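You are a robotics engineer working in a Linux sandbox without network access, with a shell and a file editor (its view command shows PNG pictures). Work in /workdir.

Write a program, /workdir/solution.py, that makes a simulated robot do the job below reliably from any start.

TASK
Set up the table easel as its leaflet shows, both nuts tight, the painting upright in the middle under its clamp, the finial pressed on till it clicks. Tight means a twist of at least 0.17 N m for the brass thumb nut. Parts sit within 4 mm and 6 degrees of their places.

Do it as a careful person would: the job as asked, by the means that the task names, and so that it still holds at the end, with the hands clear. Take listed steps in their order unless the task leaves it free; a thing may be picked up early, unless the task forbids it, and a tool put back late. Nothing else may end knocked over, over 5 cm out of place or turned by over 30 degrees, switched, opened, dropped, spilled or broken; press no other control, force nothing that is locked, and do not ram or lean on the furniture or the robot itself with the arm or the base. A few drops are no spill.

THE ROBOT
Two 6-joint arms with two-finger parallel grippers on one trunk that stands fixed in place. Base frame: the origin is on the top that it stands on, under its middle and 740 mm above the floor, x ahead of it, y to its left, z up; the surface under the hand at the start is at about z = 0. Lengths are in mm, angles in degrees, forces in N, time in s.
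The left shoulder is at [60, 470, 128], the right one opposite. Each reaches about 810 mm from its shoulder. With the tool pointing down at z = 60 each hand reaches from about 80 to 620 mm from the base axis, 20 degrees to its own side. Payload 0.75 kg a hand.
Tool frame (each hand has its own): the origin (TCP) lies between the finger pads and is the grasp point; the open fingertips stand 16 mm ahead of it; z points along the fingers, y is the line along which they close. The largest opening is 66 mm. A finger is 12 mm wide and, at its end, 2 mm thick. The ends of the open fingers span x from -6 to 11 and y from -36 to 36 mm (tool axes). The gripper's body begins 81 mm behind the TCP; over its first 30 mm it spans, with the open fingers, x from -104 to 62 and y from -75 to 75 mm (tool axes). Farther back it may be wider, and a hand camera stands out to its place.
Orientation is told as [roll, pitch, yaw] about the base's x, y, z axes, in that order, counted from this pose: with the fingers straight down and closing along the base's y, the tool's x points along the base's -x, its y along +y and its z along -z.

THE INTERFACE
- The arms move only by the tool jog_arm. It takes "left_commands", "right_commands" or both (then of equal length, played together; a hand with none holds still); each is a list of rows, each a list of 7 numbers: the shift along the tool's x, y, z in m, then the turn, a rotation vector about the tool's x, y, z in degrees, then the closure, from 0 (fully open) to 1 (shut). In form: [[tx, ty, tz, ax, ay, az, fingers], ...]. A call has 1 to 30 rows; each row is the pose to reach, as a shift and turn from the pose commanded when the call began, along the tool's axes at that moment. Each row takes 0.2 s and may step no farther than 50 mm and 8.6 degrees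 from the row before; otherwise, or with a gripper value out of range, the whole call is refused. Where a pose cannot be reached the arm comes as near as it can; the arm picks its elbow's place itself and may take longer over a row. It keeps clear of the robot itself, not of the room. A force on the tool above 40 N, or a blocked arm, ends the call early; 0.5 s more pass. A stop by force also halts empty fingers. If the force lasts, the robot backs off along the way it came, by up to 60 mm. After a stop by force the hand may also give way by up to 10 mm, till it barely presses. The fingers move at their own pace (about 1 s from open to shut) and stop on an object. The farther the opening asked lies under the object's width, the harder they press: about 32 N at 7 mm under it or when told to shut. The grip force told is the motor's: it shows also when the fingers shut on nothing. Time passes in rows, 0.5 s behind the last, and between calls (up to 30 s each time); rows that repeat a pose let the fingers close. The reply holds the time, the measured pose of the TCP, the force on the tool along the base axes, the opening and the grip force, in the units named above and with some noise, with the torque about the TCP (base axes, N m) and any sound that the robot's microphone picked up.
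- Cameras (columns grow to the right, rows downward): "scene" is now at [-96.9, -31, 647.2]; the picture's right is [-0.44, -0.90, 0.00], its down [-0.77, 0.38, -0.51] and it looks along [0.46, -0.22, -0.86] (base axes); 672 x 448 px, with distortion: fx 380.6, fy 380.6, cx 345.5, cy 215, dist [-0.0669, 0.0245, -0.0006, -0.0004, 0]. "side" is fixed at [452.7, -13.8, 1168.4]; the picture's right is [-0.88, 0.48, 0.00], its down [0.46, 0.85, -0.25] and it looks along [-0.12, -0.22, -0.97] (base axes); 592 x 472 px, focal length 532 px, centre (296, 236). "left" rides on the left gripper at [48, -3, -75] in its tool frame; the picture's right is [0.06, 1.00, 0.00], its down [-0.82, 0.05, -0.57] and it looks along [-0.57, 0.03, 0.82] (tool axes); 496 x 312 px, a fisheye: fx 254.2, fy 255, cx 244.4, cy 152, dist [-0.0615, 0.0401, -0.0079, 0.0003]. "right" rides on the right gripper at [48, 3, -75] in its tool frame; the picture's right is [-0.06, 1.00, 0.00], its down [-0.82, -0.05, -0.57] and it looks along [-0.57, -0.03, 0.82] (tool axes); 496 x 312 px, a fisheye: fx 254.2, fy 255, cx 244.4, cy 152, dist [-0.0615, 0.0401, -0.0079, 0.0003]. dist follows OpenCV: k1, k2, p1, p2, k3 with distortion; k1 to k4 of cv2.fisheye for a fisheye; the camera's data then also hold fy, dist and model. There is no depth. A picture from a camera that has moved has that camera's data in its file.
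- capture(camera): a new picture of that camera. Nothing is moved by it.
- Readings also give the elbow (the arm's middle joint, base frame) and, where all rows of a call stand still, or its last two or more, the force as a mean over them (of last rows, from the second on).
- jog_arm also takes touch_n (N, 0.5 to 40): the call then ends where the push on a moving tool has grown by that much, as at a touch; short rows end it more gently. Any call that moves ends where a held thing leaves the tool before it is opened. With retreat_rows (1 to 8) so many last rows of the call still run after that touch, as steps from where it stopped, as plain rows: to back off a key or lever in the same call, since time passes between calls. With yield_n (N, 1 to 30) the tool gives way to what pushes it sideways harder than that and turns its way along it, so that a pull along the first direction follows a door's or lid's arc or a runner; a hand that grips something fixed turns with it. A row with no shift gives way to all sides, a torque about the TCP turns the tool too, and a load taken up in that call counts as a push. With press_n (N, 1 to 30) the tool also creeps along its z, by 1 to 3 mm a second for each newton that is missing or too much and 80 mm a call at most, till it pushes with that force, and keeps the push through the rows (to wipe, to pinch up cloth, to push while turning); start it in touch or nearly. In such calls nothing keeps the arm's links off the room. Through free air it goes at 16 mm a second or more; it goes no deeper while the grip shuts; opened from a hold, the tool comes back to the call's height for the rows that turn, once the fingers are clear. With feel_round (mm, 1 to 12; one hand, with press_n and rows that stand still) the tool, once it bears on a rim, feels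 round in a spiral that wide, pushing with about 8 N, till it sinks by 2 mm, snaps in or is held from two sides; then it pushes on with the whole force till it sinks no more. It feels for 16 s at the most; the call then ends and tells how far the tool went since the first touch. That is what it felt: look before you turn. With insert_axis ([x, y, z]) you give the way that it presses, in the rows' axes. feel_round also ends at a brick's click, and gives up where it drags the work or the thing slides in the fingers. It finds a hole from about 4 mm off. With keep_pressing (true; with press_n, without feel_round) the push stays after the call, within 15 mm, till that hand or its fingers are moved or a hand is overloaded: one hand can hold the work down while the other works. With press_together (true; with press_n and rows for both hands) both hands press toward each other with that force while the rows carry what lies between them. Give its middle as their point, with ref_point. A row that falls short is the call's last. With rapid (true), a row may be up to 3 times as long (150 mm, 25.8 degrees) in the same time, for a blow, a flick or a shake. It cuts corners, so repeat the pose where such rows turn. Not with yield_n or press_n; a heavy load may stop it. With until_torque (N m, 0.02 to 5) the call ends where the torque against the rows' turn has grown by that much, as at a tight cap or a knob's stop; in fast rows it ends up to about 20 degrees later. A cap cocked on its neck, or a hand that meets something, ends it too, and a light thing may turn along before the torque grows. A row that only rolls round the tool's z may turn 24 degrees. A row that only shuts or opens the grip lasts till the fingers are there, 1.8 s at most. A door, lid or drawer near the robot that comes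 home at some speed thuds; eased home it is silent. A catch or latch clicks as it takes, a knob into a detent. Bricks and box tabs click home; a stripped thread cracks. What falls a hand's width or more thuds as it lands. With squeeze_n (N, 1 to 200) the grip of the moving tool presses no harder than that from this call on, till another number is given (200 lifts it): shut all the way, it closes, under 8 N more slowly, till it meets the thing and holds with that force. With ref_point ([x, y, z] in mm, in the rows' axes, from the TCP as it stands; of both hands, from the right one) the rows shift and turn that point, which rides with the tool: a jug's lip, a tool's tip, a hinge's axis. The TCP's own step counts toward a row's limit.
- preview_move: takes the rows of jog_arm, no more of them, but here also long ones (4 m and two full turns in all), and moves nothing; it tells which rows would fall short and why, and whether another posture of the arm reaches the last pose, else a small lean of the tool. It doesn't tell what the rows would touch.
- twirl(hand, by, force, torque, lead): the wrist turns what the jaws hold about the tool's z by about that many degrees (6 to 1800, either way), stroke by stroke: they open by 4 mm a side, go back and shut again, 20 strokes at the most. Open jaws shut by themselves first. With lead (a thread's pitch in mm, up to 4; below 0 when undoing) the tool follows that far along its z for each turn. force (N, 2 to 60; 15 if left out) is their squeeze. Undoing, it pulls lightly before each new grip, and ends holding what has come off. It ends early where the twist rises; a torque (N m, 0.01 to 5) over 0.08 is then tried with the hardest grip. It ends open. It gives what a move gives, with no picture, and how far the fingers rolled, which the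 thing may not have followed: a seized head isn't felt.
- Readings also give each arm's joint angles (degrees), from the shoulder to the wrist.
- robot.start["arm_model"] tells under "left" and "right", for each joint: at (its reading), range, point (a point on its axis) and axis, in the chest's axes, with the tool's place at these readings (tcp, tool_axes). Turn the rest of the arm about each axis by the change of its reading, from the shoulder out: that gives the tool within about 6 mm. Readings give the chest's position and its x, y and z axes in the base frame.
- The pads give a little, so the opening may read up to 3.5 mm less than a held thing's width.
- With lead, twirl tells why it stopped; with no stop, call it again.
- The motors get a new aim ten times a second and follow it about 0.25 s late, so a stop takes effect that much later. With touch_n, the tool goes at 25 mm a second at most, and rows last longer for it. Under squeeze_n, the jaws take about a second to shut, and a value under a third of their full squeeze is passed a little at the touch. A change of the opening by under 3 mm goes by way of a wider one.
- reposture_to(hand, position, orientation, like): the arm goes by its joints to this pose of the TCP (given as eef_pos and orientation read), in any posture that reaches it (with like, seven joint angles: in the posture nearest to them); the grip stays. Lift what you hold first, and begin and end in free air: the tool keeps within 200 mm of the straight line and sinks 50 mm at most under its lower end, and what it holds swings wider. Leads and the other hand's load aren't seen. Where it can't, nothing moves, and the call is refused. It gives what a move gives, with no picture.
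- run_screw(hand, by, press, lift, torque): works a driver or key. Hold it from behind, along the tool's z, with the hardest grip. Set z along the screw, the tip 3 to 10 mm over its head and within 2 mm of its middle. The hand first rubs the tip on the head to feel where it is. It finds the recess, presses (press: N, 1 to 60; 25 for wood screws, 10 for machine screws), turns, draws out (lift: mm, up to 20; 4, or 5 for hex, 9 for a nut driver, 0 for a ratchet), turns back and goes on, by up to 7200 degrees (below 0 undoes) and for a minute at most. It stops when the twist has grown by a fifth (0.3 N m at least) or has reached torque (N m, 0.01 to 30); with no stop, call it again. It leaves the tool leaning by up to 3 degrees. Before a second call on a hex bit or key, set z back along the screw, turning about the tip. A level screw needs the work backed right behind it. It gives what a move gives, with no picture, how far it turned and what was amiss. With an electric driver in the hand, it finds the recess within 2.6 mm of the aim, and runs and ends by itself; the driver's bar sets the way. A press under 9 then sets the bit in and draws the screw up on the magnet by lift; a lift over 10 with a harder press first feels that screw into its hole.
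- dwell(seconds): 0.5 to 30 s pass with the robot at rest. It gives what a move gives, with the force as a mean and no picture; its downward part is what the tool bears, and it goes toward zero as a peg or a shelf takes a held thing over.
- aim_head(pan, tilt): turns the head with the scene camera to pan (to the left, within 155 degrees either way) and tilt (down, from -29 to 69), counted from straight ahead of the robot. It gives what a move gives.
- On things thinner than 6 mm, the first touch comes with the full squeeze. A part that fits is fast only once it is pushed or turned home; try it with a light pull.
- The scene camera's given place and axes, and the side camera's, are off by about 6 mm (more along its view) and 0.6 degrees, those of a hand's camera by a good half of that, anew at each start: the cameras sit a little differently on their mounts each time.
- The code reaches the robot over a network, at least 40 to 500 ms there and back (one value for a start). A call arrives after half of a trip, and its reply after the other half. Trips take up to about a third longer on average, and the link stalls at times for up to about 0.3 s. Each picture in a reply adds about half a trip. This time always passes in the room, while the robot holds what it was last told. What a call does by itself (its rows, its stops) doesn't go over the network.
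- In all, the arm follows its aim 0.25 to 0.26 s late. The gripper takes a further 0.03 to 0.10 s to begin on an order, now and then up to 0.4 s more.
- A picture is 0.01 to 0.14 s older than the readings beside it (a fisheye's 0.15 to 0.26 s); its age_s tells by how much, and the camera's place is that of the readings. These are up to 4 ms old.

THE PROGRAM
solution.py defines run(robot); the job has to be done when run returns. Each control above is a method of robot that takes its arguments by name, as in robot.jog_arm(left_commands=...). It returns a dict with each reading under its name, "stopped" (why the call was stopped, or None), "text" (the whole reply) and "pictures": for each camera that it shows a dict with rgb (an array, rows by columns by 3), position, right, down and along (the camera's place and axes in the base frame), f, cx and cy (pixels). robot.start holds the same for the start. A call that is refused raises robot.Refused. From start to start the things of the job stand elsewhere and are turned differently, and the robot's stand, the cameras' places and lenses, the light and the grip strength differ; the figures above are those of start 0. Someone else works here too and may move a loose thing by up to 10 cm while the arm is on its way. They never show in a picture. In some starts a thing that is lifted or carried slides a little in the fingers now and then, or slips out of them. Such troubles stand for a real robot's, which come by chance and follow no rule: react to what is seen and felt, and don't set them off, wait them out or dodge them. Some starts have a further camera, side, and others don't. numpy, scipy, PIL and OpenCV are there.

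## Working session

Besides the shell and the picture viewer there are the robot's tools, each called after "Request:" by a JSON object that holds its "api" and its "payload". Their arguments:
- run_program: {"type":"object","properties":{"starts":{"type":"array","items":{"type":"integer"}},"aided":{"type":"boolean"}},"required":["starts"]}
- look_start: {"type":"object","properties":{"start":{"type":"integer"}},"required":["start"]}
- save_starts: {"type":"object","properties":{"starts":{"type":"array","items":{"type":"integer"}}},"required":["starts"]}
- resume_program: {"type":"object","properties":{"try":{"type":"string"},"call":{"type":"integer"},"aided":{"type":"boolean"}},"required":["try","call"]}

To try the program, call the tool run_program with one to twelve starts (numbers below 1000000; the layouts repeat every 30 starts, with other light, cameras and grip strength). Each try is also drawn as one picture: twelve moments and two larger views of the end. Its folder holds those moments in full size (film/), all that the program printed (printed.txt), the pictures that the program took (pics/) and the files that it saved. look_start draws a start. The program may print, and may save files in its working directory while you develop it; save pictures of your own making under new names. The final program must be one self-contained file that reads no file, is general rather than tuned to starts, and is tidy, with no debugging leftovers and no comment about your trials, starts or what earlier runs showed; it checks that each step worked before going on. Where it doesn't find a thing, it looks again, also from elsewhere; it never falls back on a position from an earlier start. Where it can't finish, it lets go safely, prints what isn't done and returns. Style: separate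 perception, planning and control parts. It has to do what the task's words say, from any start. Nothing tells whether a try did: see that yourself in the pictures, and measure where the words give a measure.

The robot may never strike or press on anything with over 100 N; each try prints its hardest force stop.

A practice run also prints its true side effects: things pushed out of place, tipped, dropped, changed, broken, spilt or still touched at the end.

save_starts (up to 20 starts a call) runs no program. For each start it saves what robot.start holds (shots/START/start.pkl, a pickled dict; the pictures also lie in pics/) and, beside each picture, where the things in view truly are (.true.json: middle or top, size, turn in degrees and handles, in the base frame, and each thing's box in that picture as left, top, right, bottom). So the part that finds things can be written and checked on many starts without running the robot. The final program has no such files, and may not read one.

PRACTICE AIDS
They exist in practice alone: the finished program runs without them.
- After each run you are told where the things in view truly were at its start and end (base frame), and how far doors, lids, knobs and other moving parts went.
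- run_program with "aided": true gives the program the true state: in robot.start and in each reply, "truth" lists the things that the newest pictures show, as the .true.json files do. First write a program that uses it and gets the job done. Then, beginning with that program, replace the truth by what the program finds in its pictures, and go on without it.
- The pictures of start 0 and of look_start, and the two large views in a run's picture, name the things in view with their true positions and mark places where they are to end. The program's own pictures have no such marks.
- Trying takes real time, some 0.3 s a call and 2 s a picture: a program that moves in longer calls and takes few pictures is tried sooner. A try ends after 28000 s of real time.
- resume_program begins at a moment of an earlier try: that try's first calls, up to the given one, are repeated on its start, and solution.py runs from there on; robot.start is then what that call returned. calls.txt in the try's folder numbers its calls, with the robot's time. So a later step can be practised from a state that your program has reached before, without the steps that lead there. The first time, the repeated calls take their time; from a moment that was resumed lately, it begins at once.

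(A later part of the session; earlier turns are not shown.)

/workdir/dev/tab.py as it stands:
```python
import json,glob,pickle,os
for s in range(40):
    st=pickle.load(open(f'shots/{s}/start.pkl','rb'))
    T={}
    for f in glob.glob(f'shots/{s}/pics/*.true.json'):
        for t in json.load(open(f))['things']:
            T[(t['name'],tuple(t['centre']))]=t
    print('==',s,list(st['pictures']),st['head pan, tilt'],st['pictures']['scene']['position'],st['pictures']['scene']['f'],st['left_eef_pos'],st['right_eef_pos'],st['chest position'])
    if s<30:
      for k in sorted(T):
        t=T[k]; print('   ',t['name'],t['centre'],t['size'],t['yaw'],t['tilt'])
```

View /workdir/v/sc0.png

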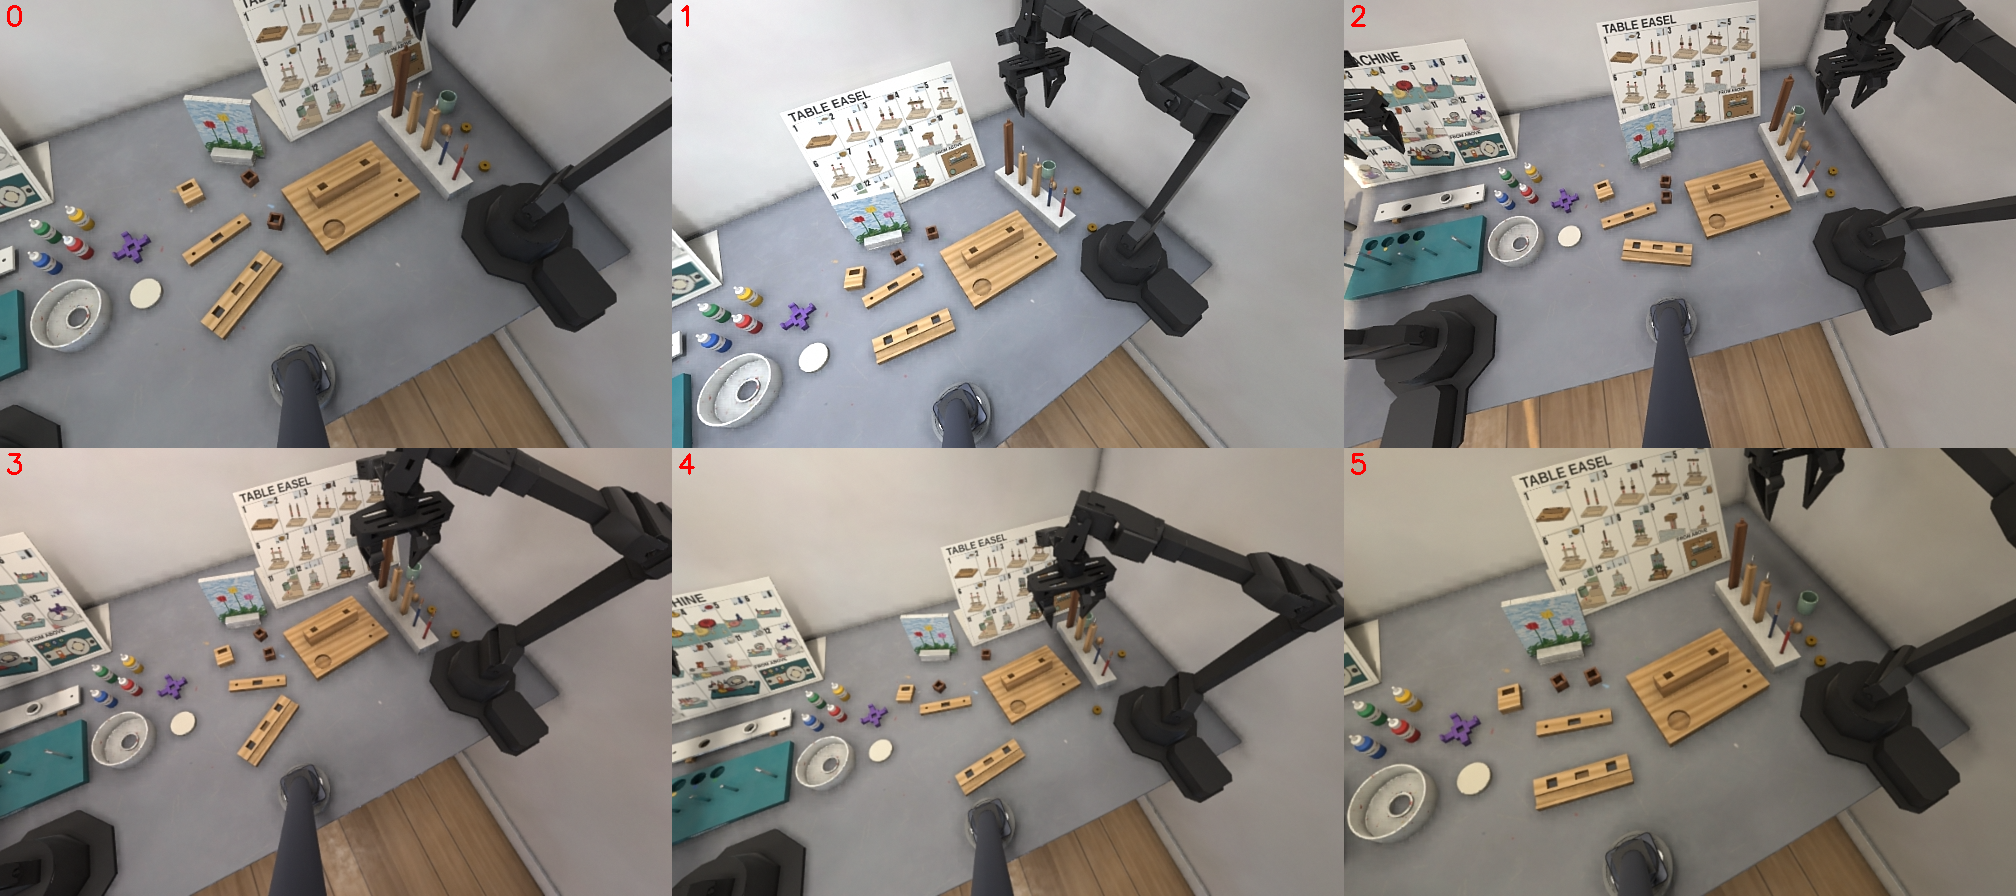

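View /workdir/v/sc1.png

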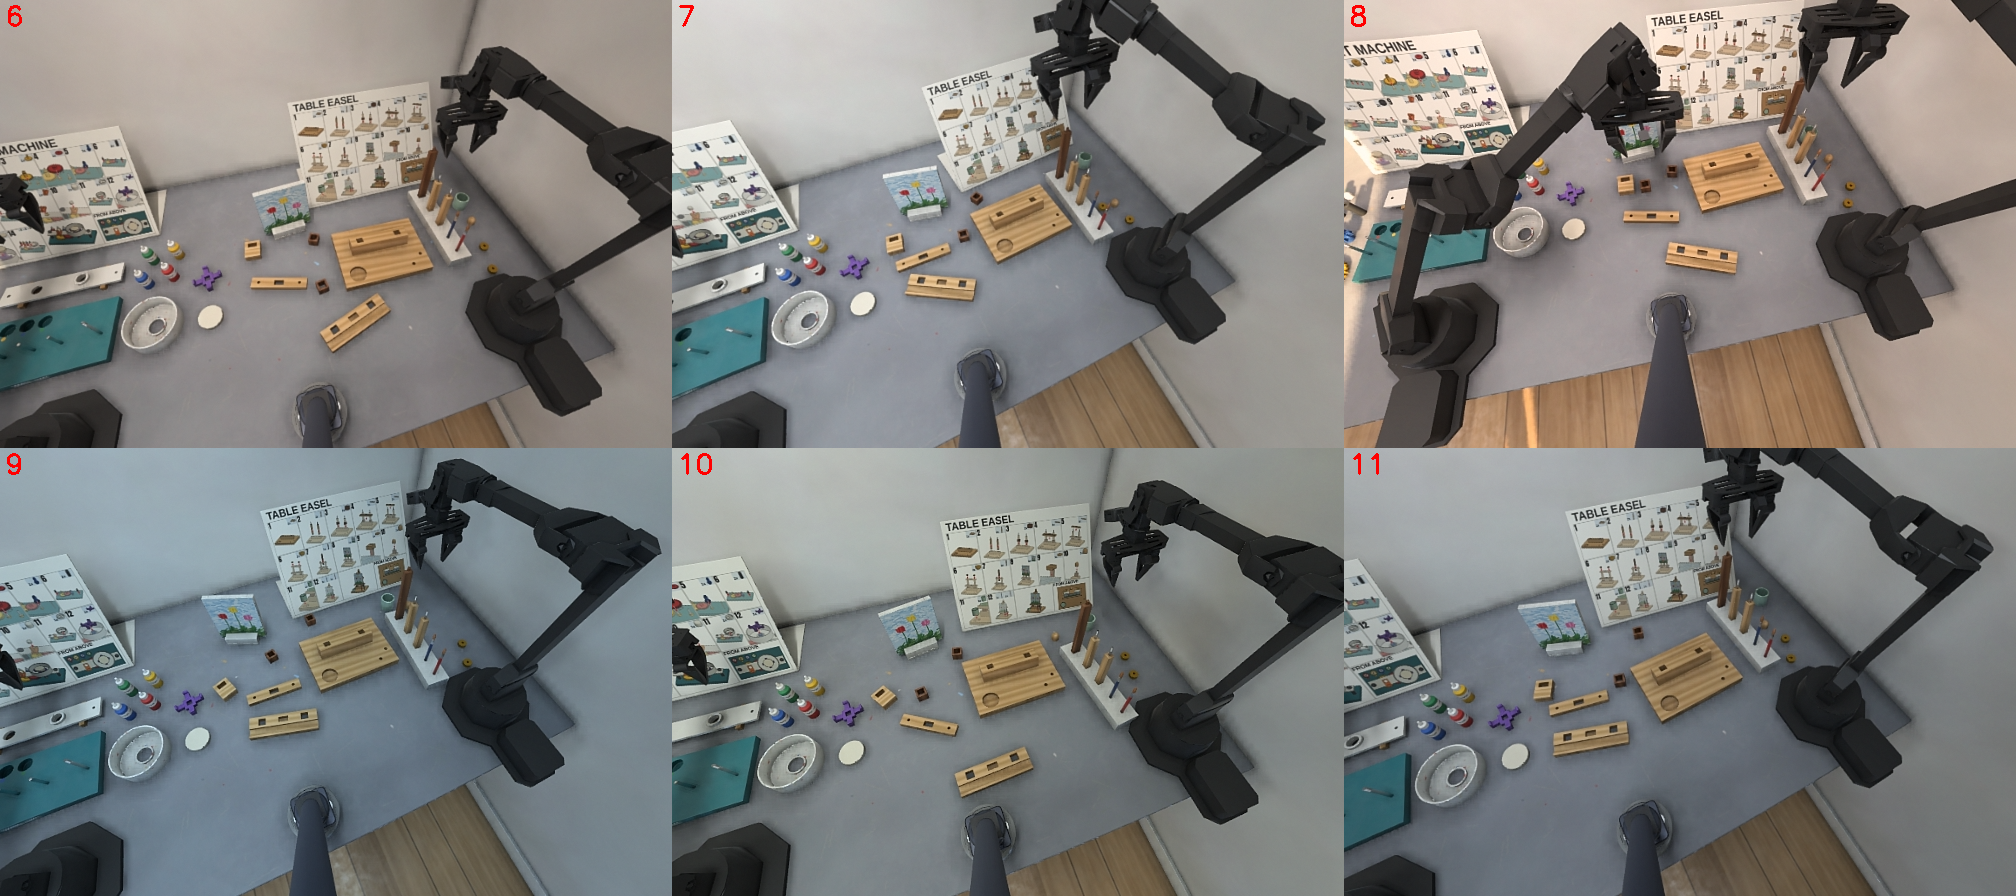

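Request:
{"api": "look_start", "payload": {"start": 9}}

```text
t: 0.0
left_eef_pos: [396.0, 469.8, 204.7]
left_orientation: [0.1, 0.5, -0.1]
left_force: [0.2, -0.1, 0.0]
left_wrist_torque: [0.01, -0.02, -0.03]
left_opening: 66.0
left_grasp_force: 0.0
left_joint angles: [0.1, -3.9, 0.0, 99.0, -0.1, 85.4, 0.0]
left_elbow: [97.3, 470.5, 429.9]
right_eef_pos: [395.7, -469.9, 204.2]
right_orientation: [-0.2, 0.6, -0.1]
right_force: [-0.1, 0.3, -0.3]
right_wrist_torque: [0.03, 0.02, -0.02]
right_opening: 66.1
right_grasp_force: 0.0
right_joint angles: [0.2, -3.9, 0.0, 99.2, -0.2, 85.4, 0.2]
right_elbow: [99.4, -471.3, 429.3]
chest position: [-0.1, 0.1, 128.0]
chest axes: [[1.0, 0.0, 0.0], [0.0, 1.0, 0.0], [0.0, 0.0, 1.0]]
head pan, tilt: [-23.5, 55.9]
pictures: runs/003_start9/pics/000_scene.png, runs/003_start9/pics/000_right.png, runs/003_start9/pics/000_left.png, runs/003_start9/pics/000_side.png
```

```bash
cd /workdir; cat > dev/tab2.py <<'E'
import json,glob,pickle,os,collections,numpy as np
R=collections.defaultdict(list)
for s in range(30):
    T={}
    for f in glob.glob(f'shots/{s}/pics/*.true.json'):
        for t in json.load(open(f))['things']:
            T[(t['name'],tuple(t['centre']))]=t
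    if len(T)!=16: print(s,len(T))
    for k,t in T.items(): R[t['name']].append(t['centre'][:2]+[t['yaw']])
for k,v in R.items():
    v=np.array(v); print(k,len(v),v.min(0),v.max(0),np.round(v.mean(0)))
E
python3 dev/tab2.py; python3 dev/tab.py > v/tab.txt; for s in 0 30 1 31; do python3 - <<E
import json
print($s,[(t['name'],t['centre']) for t in json.load(open('shots/$s/pics/000_scene.true.json'))['things']][:4])
E
done; ls -R . | grep -v shots | head -40
```

```text
easel base 30 [ 242. -233.  -99.] [ 339. -155.  -73.] [ 290. -205.  -87.]
easel post 60 [ 220. -419.  -96.] [ 416. -339.  -83.] [ 328. -390.  -90.]
square collar 60 [ 257. -164. -126.] [508.  82. -56.] [389. -41. -89.]
canvas ledge 30 [ 112. -118. -122.] [230.  92. -56.] [174.  15. -91.]
head rail 30 [ 245.  -13. -123.] [321.  87. -75.] [293.  31. -96.]
easel mast 30 [ 330. -419.  -96.] [ 471. -340.  -83.] [ 410. -389.  -90.]
tulip painting 30 [ 453. -102. -124.] [575. 108. -61.] [487.   8. -93.]
canvas clamp 30 [ 273.  -47. -122.] [453. 167. -55.] [382. 106. -87.]
water dipper 30 [ 313. -553. -119.] [ 496. -369.  -56.] [ 413. -487.  -87.]
short round brush 60 [ 125. -420.  -96.] [ 311. -335.  -83.] [ 228. -391.  -90.]
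brass thumb nut 60 [ 119. -536.  -35.] [ 344. -305.   35.] [ 228. -470.   -3.]
wooden finial 30 [ 252. -532.  -33.] [ 440. -319.   28.] [ 361. -458.   -0.]
0 [('easel base', [280.0, -221.0, 28.0]), ('easel post', [304.0, -411.0, 84.0]), ('square collar', [406.0, -51.0, 11.0]), ('easel post', [359.0, -407.0, 84.0])]
30 [('easel base', [280.0, -221.0, 28.0]), ('easel post', [304.0, -411.0, 84.0]), ('square collar', [406.0, -51.0, 11.0]), ('easel post', [359.0, -407.0, 84.0])]
1 [('easel base', [242.0, -230.0, 28.0]), ('easel post', [336.0, -410.0, 84.0]), ('square collar', [392.0, -129.0, 11.0]), ('easel post', [390.0, -405.0, 84.0])]
31 [('easel base', [242.0, -230.0, 28.0]), ('easel post', [336.0, -410.0, 84.0]), ('square collar', [392.0, -129.0, 11.0]), ('easel post', [390.0, -405.0, 84.0])]
.:
dev
pics
runs
start0
v

./dev:
tab.py
tab2.py

./pics:

./runs:
003_start9

./runs/003_start9:
pics

./runs/003_start9/pics:
000_left.json
000_left.png
000_right.json
000_right.png
000_scene.json
000_scene.png
000_side.json
000_side.png

0
1
10
11
12
13
14
15
16
17
18
```

View /workdir/runs/003_start9/pics/000_scene.png

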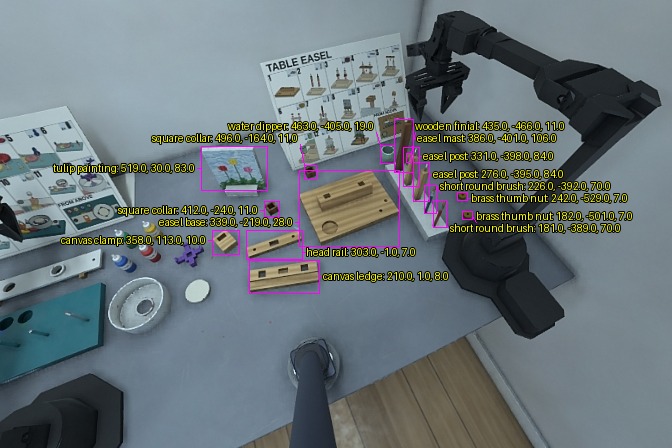

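```bash
cd /workdir; python3 -c "
import pickle,cv2,numpy as np
for g in range(1):
    ims=[]
    for s in range(16):
        st=pickle.load(open(f'shots/{s}/start.pkl','rb'))
        im=st['pictures']['right']['rgb'][::-1,::-1,::-1].copy()
        cv2.putText(im,str(s),(5,25),0,0.9,(0,0,255),2)
        ims.append(im)
    cv2.imwrite(f'v/r{g}.png',np.vstack([np.hstack(ims[i*4:i*4+4]) for i in range(4)]))
"
```

```text
(no output)
```

View /workdir/v/r0.png

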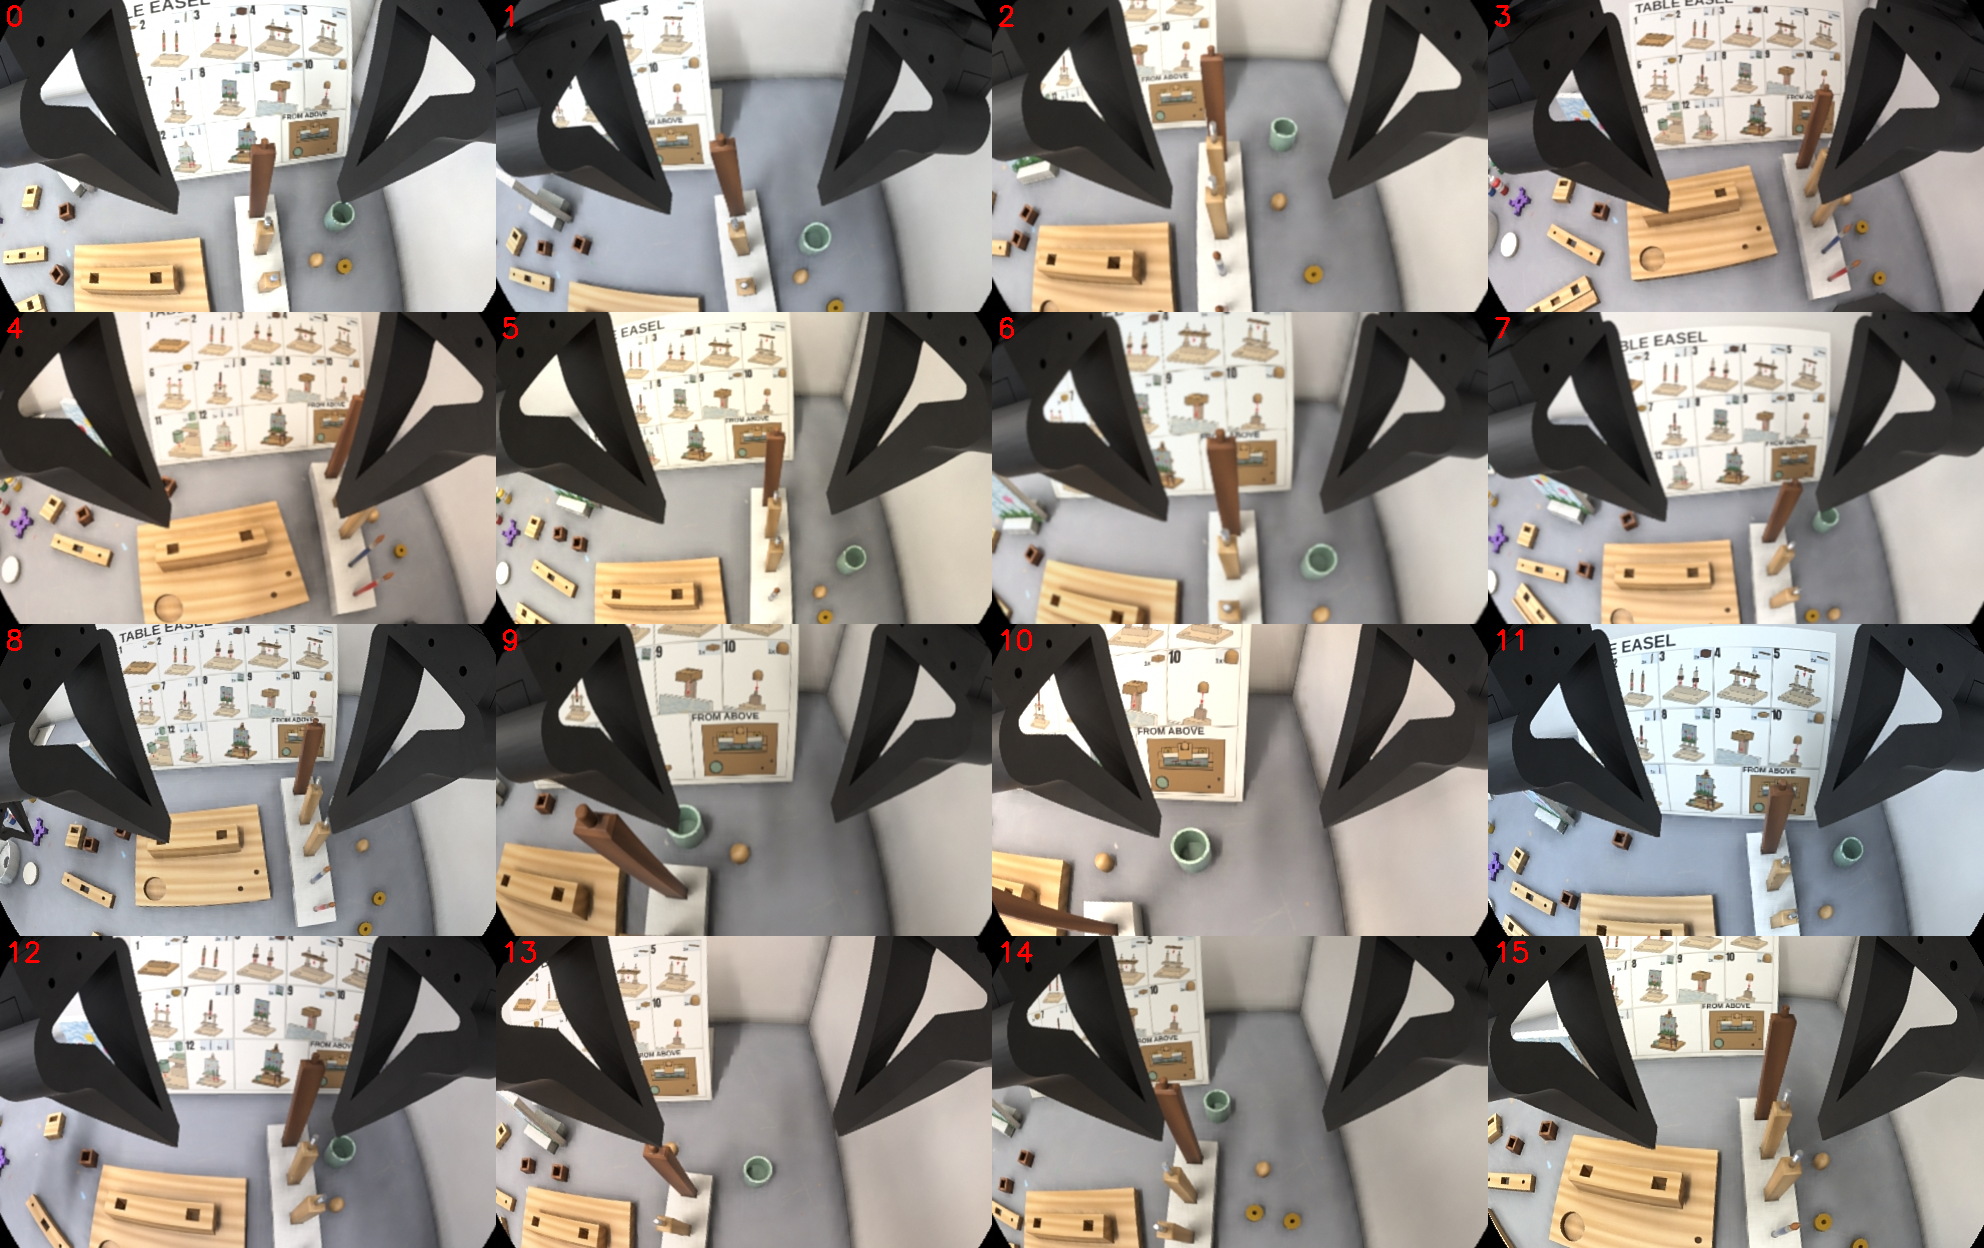

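```bash
cd /workdir; cat > dev/cam.py <<'E'
import numpy as np, cv2, json, pickle
def camR(p):
    R=np.array([p['right'],p['down'],p['along']],float).T
    u,_,vt=np.linalg.svd(R); return u@vt
def project(p,P,R=None,pos=None):
    R=camR(p) if R is None else R; pos=np.array(p['position']) if pos is None else pos
    q=(np.atleast_2d(P)-pos)@R
    fy=p.get('fy',p['f']); d=p.get('dist')
    if p.get('model')=='fisheye':
        r=np.hypot(q[:,0],q[:,1]); th=np.arctan2(r,q[:,2])
        td=th*(1+d[0]*th**2+d[1]*th**4+d[2]*th**6+d[3]*th**8)
        s=td/np.maximum(r,1e-9); x,y=q[:,0]*s,q[:,1]*s
    else:
        x,y=q[:,0]/q[:,2],q[:,1]/q[:,2]
        if d is not None:
            r2=x*x+y*y; k=1+d[0]*r2+d[1]*r2**2+d[4]*r2**3
            x,y=x*k+2*d[2]*x*y+d[3]*(r2+2*x*x), y*k+d[2]*(r2+2*y*y)+2*d[3]*x*y
    return np.c_[p['f']*x+p['cx'],fy*y+p['cy']]
def rays(p,uv,R=None):
    R=camR(p) if R is None else R
    uv=np.atleast_2d(uv).astype(float); fy=p.get('fy',p['f']); d=p.get('dist')
    x=(uv[:,0]-p['cx'])/p['f']; y=(uv[:,1]-p['cy'])/fy
    if p.get('model')=='fisheye':
        td=np.hypot(x,y); th=td.copy()
        for _ in range(20): th=td/(1+d[0]*th**2+d[1]*th**4+d[2]*th**6+d[3]*th**8)
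        s=np.sin(th)/np.maximum(td,1e-9); q=np.c_[x*s,y*s,np.cos(th)]
    else:
        if d is not None:
            x0,y0=x.copy(),y.copy()
            for _ in range(20):
                r2=x*x+y*y; k=1+d[0]*r2+d[1]*r2**2+d[4]*r2**3
                x,y=(x0-2*d[2]*x*y-d[3]*(r2+2*x*x))/k,(y0-d[2]*(r2+2*y*y)-2*d[3]*x*y)/k
        q=np.c_[x,y,np.ones_like(x)]; q/=np.linalg.norm(q,axis=1)[:,None]
    return q@R.T
def onplane(p,uv,z=0):
    r=rays(p,uv); o=np.array(p['position']); return o+r*((z-o[2])/r[:,2])[:,None]
def tri(ps,uvs):
    A=np.zeros((3,3));b=np.zeros(3)
    for p,uv in zip(ps,uvs):
        r=rays(p,uv)[0]; M=np.eye(3)-np.outer(r,r); A+=M; b+=M@np.array(p['position'])
    return np.linalg.solve(A,b)
def start(s): return pickle.load(open(f'/workdir/shots/{s}/start.pkl','rb'))
def truth(s):
    import glob
    T={}
    for f in sorted(glob.glob(f'/workdir/shots/{s}/pics/*.true.json')):
        for t in json.load(open(f))['things']: T[(t['name'],tuple(t['centre']))]=t
    return list(T.values())
def loadpic(path):
    p=json.load(open(path[:-4]+'.json')); p['rgb']=cv2.imread(path)[:,:,::-1].copy(); return p
E
python3 - <<'E'
import sys; sys.path.insert(0,'dev')
from cam import *
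st=start(2)
cv2.imwrite('v/a.png',np.hstack([cv2.resize(st['pictures']['scene']['rgb'][:,:,::-1],None,fx=1.5,fy=1.5,interpolation=cv2.INTER_CUBIC)[:672],cv2.resize(st['pictures']['side']['rgb'][:,:,::-1],None,fx=1.5,fy=1.5,interpolation=cv2.INTER_CUBIC)[:672]]))
E
```

```text
(no output)
```

View /workdir/v/a.png

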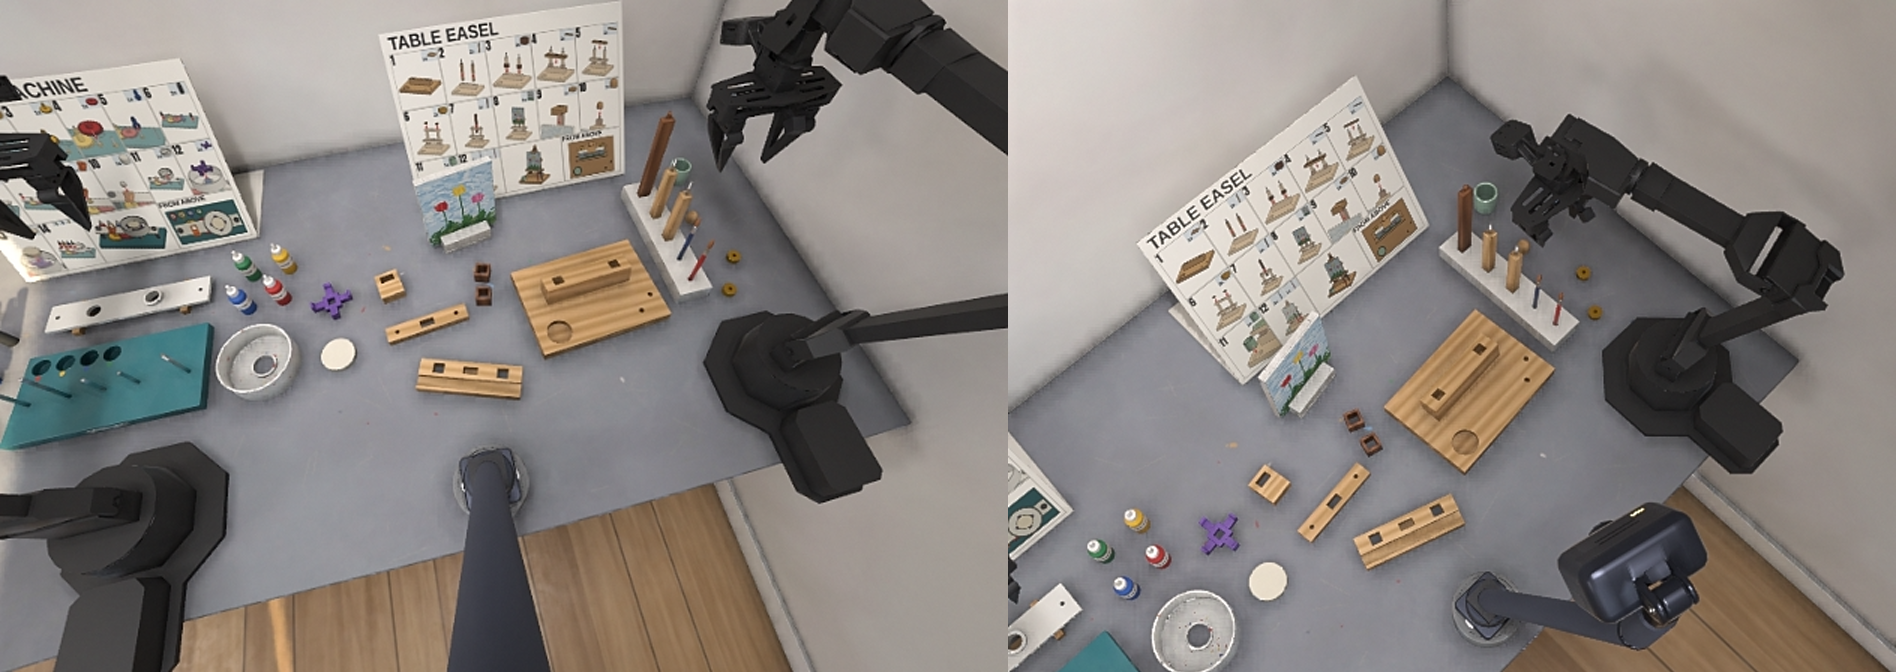

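```bash
cd /workdir; python3 - <<'E'
import sys; sys.path.insert(0,'dev')
from cam import *
st=start(2); a,b=st['pictures']['scene'],st['pictures']['side']
for u,v in [((380,34),(1136,246)),((621,1),(1354,76)),((624,175),(1430,226))]:
    print(tri([a,b],[np.array(u)/1.5,(np.array(v)-[1008,0])/1.5]))
print(onplane(b,(np.array([[1245,384],[1449,76],[1798,360]])-[1008,0])/1.5))
print(onplane(a,(np.array([[695,97],[910,420],[300,165]]))/1.5))
E
```

```text
[665.05297473  23.74614045 265.62822139]
[ 672.6503373  -391.34070786  266.01396997]
[ 512.86249202 -389.95038368   18.36087677]
[[ 516.08204028   17.76112932    0.        ]
 [ 732.39712968 -656.16772016    0.        ]
 [ -83.80274773 -650.65535826    0.        ]]
[[ 740.65749959 -659.51052877    0.        ]
 [ -65.34327517 -646.36414655    0.        ]
 [ 728.8180327   256.06916394    0.        ]]
```

```bash
cd /workdir; cat > dev/mot.py <<'E'
import numpy as np, time
from scipy.spatial.transform import Rotation as Rot
DOWN=np.diag([-1.,1.,-1.])
def rpy(o): return Rot.from_euler('xyz',o,degrees=True).as_matrix()@DOWN
def torpy(R): return Rot.from_matrix(R@DOWN).as_euler('xyz',degrees=True)
def rv(R): return Rot.from_matrix(R).as_rotvec(degrees=True)
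def vr(v): return Rot.from_rotvec(v,degrees=True).as_matrix()
def Rz(a): return vr([0,0,a])
def Ry(a): return vr([0,a,0])
def Rx(a): return vr([a,0,0])
class Arm:
    def __init__(s,robot,side,r=None):
        s.robot=robot; s.side=side; s.r=r or robot.start; s.grip=0.
        s.cp,s.cR=s.pose()
    def pose(s): return np.array(s.r[s.side+'_eef_pos'],float),rpy(s.r[s.side+'_orientation'])
    def get(s,k): return np.array(s.r[s.side+'_'+k])
    def rows(s,p,R,step=40,turn=7,hold=0,grip=None):
        d=s.cR.T@(np.array(p,float)-s.cp); w=rv(s.cR.T@R)
        n=int(max(1,np.ceil(np.linalg.norm(d)/step),np.ceil(np.linalg.norm(w)/turn)))
        g=s.grip if grip is None else grip
        return [[*(d*min(i,n)/n/1000),*(w*min(i,n)/n),g] for i in range(1,n+1+hold)]
    def go(s,p,R=None,step=40,turn=7,hold=0,grip=None,**kw):
        R=s.cR if R is None else R
        while True:
            rows=s.rows(p,R,step,turn,hold,grip); part=rows[:30]
            s.r=s.robot.jog_arm(**{s.side+'_commands':[[float(x) for x in q] for q in part]},**kw)
            s.cp=s.cp+s.cR@np.array(part[-1][:3])*1000; s.cR=s.cR@vr(part[-1][3:6]); s.grip=part[-1][6]
            if s.r['stopped']: print('STOP',s.r['stopped']); return s.r
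            if len(rows)<=30: return s.r
    def rep(s,tag=''):
        p,R=s.pose()
        print(tag,'t',s.r['t'],'cmd',s.cp.round(1),torpy(s.cR).round(1),'err',(p-s.cp).round(1),rv(R@s.cR.T).round(2),'F',s.get('force'),'T',s.get('wrist_torque'),'q',s.get('joint angles'),'open',s.get('opening'),s.get('grasp_force'))
E
cat > solution.py <<'E'
import sys; sys.path.insert(0,'/workdir/dev')
from mot import *
import os
def run(robot):
    print(os.getcwd()); t0=time.time()
    a=Arm(robot,'right')
    a.go([300,-400,330]); print(a.r['text']); print(a.r.keys(), a.r['pictures'].keys())
    R=rpy([0,-23,0]); up=np.array([0.53,0,0.85]); n=np.array([-0.85,0,0.53])
    for k,h in enumerate([225,135,50]):
        ys=[-345,-265,-185,-105,-25]
        if k==1: ys=ys[::-1][1:]
        if k==2: ys=[-345,-265,-185,-135]
        for y in ys:
            d=128
            c=np.array([512,y,15])+up*h+n*d
            Rr=R
            if k==2:
                Rr=rpy([0,0,0]); c=np.array([512,y,15])+up*h+np.array([-0.57,0,0.82])*140
            if k==2 and y==-345: a.go([430,-300,280],Rr); a.go([480,-330,280],Rr); c=c+[25,0,25]
            if k==1 and y==-105: pass
            p=c-Rr@np.array([48,3,-75.])
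            if k==1 and y==-105: p=p+[0,-40,0]
            if k==0 and y==-345: a.go([p[0],p[1],330],Rr)
            a.go(p,Rr,hold=2); a.rep()
            r=robot.capture(camera='right')
    print(r['text'],time.time()-t0)
E
```

```text
(no output)
```

Request:
{"api": "run_program", "payload": {"starts": [2]}}

```text
start 2: the program ran to its end; ended at 30 s after 30 calls; force stops 0; side effects: ez mast is still touched; picture: runs/004_start2/film.png
truly, at the start (base frame, mm): easel base middle [261.0, -224.0, 28.0], turned -84.0 degrees; easel post middle [338.0, -398.0, 84.0], turned -89.0 degrees; square collar middle [351.0, -59.0, 11.0], turned -111.0 degrees; easel post middle [393.0, -397.0, 84.0], turned -89.0 degrees; square collar middle [303.0, -51.0, 11.0], turned -103.0 degrees; canvas ledge middle [162.0, 0.0, 8.0], turned -109.0 degrees; head rail middle [275.0, 50.0, 7.0], turned -83.0 degrees; easel mast middle [448.0, -395.0, 106.0], turned -89.0 degrees; tulip painting middle [453.0, -41.0, 83.0], turned -78.0 degrees; canvas clamp middle [363.0, 103.0, 10.0], turned -79.0 degrees; water dipper middle [496.0, -494.0, 19.0], turned -119.0 degrees; short round brush middle [243.0, -400.0, 70.0], turned -89.0 degrees; short round brush middle [288.0, -399.0, 70.0], turned -89.0 degrees; brass thumb nut middle [216.0, -469.0, 7.0], turned -22.0 degrees; brass thumb nut middle [279.0, -510.0, 7.0], turned 2.0 degrees; wooden finial middle [386.0, -476.0, 11.0], turned 21.0 degrees
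truly, at the end (base frame, mm): easel base middle [261.0, -224.0, 28.0], turned -84.0 degrees; easel post middle [336.0, -338.0, 83.0], turned -89.0 degrees; square collar middle [351.0, -59.0, 11.0], turned -111.0 degrees; easel post middle [391.0, -337.0, 83.0], turned -89.0 degrees; square collar middle [303.0, -51.0, 11.0], turned -103.0 degrees; canvas ledge middle [162.0, 0.0, 8.0], turned -109.0 degrees; head rail middle [275.0, 50.0, 7.0], turned -83.0 degrees; easel mast middle [449.0, -321.0, 100.0], turned -89.0 degrees; tulip painting middle [453.0, -41.0, 83.0], turned -78.0 degrees; canvas clamp middle [363.0, 103.0, 10.0], turned -79.0 degrees; water dipper middle [496.0, -494.0, 19.0], turned -119.0 degrees; short round brush middle [241.0, -350.0, 72.0], turned -84.0 degrees; short round brush middle [287.0, -349.0, 72.0], turned -85.0 degrees; brass thumb nut middle [216.0, -469.0, 7.0], turned -22.0 degrees; brass thumb nut middle [279.0, -510.0, 7.0], turned 2.0 degrees; wooden finial middle [386.0, -476.0, 11.0], turned 21.0 degrees
es']) dict_keys([])
 t 5.5 cmd [ 595.9 -348.   223.8] [ -0. -23.   0.] err [-12.7   0.  -19.6] [-0.38  3.3   0.15] F [6.7 2.1 2.3] T [-0.01  0.15  0.01] q [15.1 23.1  0.  64.7 -5.5 73.3 15.5] open 66.1 0.0
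 t 7.2 cmd [ 595.9 -268.   223.8] [ -0. -23.   0.] err [-15.2  -2.5  -1.1] [0.09 1.2  0.14] F [-6.4 -3.  -2.7] T [ 0.08 -0.1   0.05] q [24.  27.6  0.  54.4 -8.7 78.1 24.1] open 66.1 0.1
 t 8.9 cmd [ 595.9 -188.   223.8] [ -0. -23.   0.] err [-16.  -2.   2.] [-0.09  1.2   0.16] F [-6.5 -4.7 -3.5] T [ 0.05 -0.12  0.04] q [ 32.1  41.2   0.   30.  -11.4  90.1  30. ] open 66.1 0.1
 t 10.3 cmd [ 595.9 -108.   223.8] [ -0. -23.   0.] err [-17.5 -62.2   0.2] [-0.1   1.2   0.26] F [-2.7 -2.9 -1.6] T [ 0.08 -0.08  0.07] q [ 34.   48.8   0.   15.9 -12.1  96.9  30.2] open 66.1 0.2
 t 11.4 cmd [595.9 -28.  223.8] [ -0. -23.   0.] err [ -18.5 -138.9   -0.7] [-0.1   1.1   0.26] F [-1.6 -0.8 -0.3] T [ 0.08 -0.1   0.03] q [ 34.4  50.3   0.   13.  -12.2  98.2  30.3] open 66.1 0.1
 t 13.8 cmd [ 548.2 -148.   147.3] [ -0. -23.   0.] err [ -18.  -138.3  -18.3] [-0.84  2.8  -0.03] F [6.  2.8 0.7] T [-0.09  0.11 -0.05] q [ 24.9  18.7   0.   86.1 -10.8  57.6  29.1] open 66.1 0.1
 t 15.4 cmd [ 548.2 -188.   147.3] [ -0. -23.   0.] err [ -15.  -137.1  -17.2] [-0.56  2.8  -0.02] F [5.3 2.7 0.1] T [-0.02  0.1  -0.05] q [20.  16.3  0.  89.4 -8.8 55.7 23.6] open 66.1 0.1
 t 17.1 cmd [ 548.2 -268.   147.3] [ -0. -23.   0.] err [ -11.8 -136.2  -15.4] [-0.09  2.6  -0.04] F [5.6 1.5 0.4] T [-0.1   0.13 -0.06] q [ 9.2 13.   0.  94.  -4.1 53.  11. ] open 66.1 0.0
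 t 18.8 cmd [ 548.2 -348.   147.3] [ -0. -23.   0.] err [ -14.1 -138.7  -15.8] [0.37 2.7  0.05] F [5.1 0.2 0.5] T [-0.06  0.12 -0.04] q [-2.5 11.7  0.  95.9  1.6 52.2 -3.3] open 66.1 0.1
 t 23.9 cmd [ 531.7 -348.   122.3] [0. 0. 0.] err [ -18.2 -136.1   -0.2] [0.2 0.6 0.1] F [-0.5 -0.1  1.9] T [-0.02  0.14 -0.01] q [-1.9 21.   0.  81.6  0.2 78.1 -2.1] open 66.1 0.0
 t 25.8 cmd [ 506.7 -268.    97.3] [0. 0. 0.] err [ -19.  -141.2  -15.9] [-0.2  2.8  0.2] F [ 5.6  0.8 -0.2] T [-0.03  0.14  0.01] q [ 8.  20.7  0.  90.2  0.2 72.   7.7] open 66.1 0.1
 t 27.6 cmd [ 506.7 -188.    97.3] [0. 0. 0.] err [ -18.2 -140.6   -4. ] [-0.1  0.8  0.3] F [-4.8 -2.3 -0.3] T [ 0.06 -0.14  0.01] q [18.2 22.1  0.  85.5  0.2 73.3 17.8] open 66.1 0.1
 t 29.3 cmd [ 506.7 -138.    97.3] [0. 0. 0.] err [ -18.5 -139.8   -1.7] [-0.1  0.8  0.2] F [-4.7 -1.6 -1.1] T [ 0.03 -0.13 -0.02] q [24.1 25.4  0.  79.7  0.2 75.7 23.8] open 66.1 0.1
taken 41.91158151626587
```

```bash
cd /workdir; ls runs/004_start2 runs/004_start2/pics | head -60; head -30 runs/004_start2/printed.txt; head -8 runs/004_start2/calls.txt | cut -c1-300; python3 -c "
import cv2,numpy as np,glob
fs=sorted(glob.glob('runs/004_start2/pics/*right.png'))[1:]
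ims=[cv2.imread(f)[::-1,::-1] for f in fs]
print(fs)
ims+=[ims[0]*0]*(16-len(ims))
cv2.imwrite('v/a.png',np.vstack([np.hstack(ims[i*4:i*4+4]) for i in range(4)]))
"
```

```text
runs/004_start2:
calls.txt
film
film.png
pics
printed.txt
solution.py

runs/004_start2/pics:
000_left.json
000_left.png
000_right.json
000_right.png
000_scene.json
000_scene.png
000_side.json
000_side.png
005_right.json
005_right.png
007_right.json
007_right.png
009_right.json
009_right.png
011_right.json
011_right.png
014_right.json
014_right.png
016_right.json
016_right.png
018_right.json
018_right.png
021_right.json
021_right.png
023_right.json
023_right.png
028_right.json
028_right.png
030_right.json
030_right.png
032_right.json
032_right.png
035_right.json
035_right.png
/workdir/runs/004_start2
t: 1.2
left_eef_pos: [396.1, 469.4, 243.5]
left_orientation: [0.0, 0.7, 0.1]
left_force: [0.6, 0.2, 0.0]
left_wrist_torque: [0.02, 0.04, 0.0]
left_opening: 66.0
left_grasp_force: 0.1
left_joint angles: [0.1, -4.0, 0.0, 91.7, 0.1, 93.0, 0.1]
left_elbow: [95.5, 471.3, 432.7]
right_eef_pos: [299.1, -401.5, 331.0]
right_orientation: [0.1, 0.0, 0.2]
right_force: [-2.2, -1.3, -2.1]
right_wrist_torque: [-0.01, -0.1, -0.02]
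right_opening: 66.1
right_grasp_force: 0.1
right_joint angles: [15.9, -17.7, 0.0, 88.5, 0.1, 109.2, 15.7]
right_elbow: [26.2, -478.8, 433.0]
right joints allow a turn about the tool's z of: [150.0, -190.0]
chest position: [0.1, 0.1, 128.0]
chest axes: [[1.0, 0.0, 0.0], [0.0, 1.0, 0.0], [0.0, 0.0, 1.0]]
head pan, tilt: [-14.0, 61.4]
dict_keys(['stopped', 'text', 't', 'left_eef_pos', 'left_orientation', 'left_force', 'left_wrist_torque', 'left_opening', 'left_grasp_force', 'left_joint angles', 'left_elbow', 'right_eef_pos', 'right_orientation', 'right_force', 'right_wrist_torque', 'right_opening', 'right_grasp_force', 'right_joint angles', 'right_elbow', "right joints allow a turn about the tool's z of", 'chest position', 'chest axes', 'head pan, tilt', 'pictures']) dict_keys([])
 t 5.5 cmd [ 595.9 -348.   223.8] [ -0. -23.   0.] err [-12.7   0.  -19.6] [-0.38  3.3   0.15] F [6.7 2.1 2.3] T [-0.01  0.15  0.01] q [15.1 23.1  0.  64.7 -5.5 73.3 15.5] open 66.1 0.0
 t 7.2 cmd [ 595.9 -268.   223.8] [ -0. -23.   0.] err [-15.2  -2.5  -1.1] [0.09 1.2  0.14] F [-6.4 -3.  -2.7] T [ 0.08 -0.1   0.05] q [24.  27.6  0.  54.4 -8.7 78.1 24.1] open 66.1 0.1
 t 8.9 cmd [ 595.9 -188.   223.8] [ -0. -23.   0.] err [-16.  -2.   2.] [-0.09  1.2   0.16] F [-6.5 -4.7 -3.5] T [ 0.05 -0.12  0.04] q [ 32.1  41.2   0.   30.  -11.4  90.1  30. ] open 66.1 0.1
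 t 10.3 cmd [ 595.9 -108.   223.8] [ -0. -23.   0.] err [-17.5 -62.2   0.2] [-0.1   1.2   0.26] F [-2.7 -2.9 -1.6] T [ 0.08 -0.08  0.07] q [ 34.   48.8   0.   15.9 -12.1  96.9  30.2] open 66.1 0.2
 t 11.4 cmd [595.9 -28.  223.8] [ -0. -23.   0.] err [ -18.5 -138.9   -0.7] [-0.1   1.1   0.26] F [-1.6 -0.8 -0.3] T [ 0.08 -0.1   0.03] q [ 34.4  50.3   0.   13.  -12.2  98.2  30.3] open 66.1 0.1
 t 13.8 cmd [ 548.2 -148.   147.3] [ -0. -23.   0.] err [ -18.  -138.3  -18.3] [-0.84  2.8  -0.03] F [6.  2.8 0.7] T [-0.09  0.11 -0.05] q [ 24.9  18.7   0.   86.1 -10.8  57.6  29.1] open 66.1 0.1
 t 15.4 cmd [ 548.2 -188.   147.3] [ -0. -23.   0.] err [ -15.  -137.1  -17.2] [-0.56  2.8  -0.02] F [5.3 2.7 0.1] T [-0.02  0.1  -0.05] q [20.  16.3  0.  89.4 -8.8 55.7 23.6] open 66.1 0.1
1 1.2 s jog_arm
2 3.7 s jog_arm
3 5.5 s jog_arm
4 5.6 s capture
5 7.2 s jog_arm
6 7.4 s capture
7 8.9 s jog_arm
8 9.1 s capture
['runs/004_start2/pics/005_right.png', 'runs/004_start2/pics/007_right.png', 'runs/004_start2/pics/009_right.png', 'runs/004_start2/pics/011_right.png', 'runs/004_start2/pics/014_right.png', 'runs/004_start2/pics/016_right.png', 'runs/004_start2/pics/018_right.png', 'runs/004_start2/pics/021_right.png', 'runs/004_start2/pics/023_right.png', 'runs/004_start2/pics/028_right.png', 'runs/004_start2/pics/030_right.png', 'runs/004_start2/pics/032_right.png', 'runs/004_start2/pics/035_right.png']
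```

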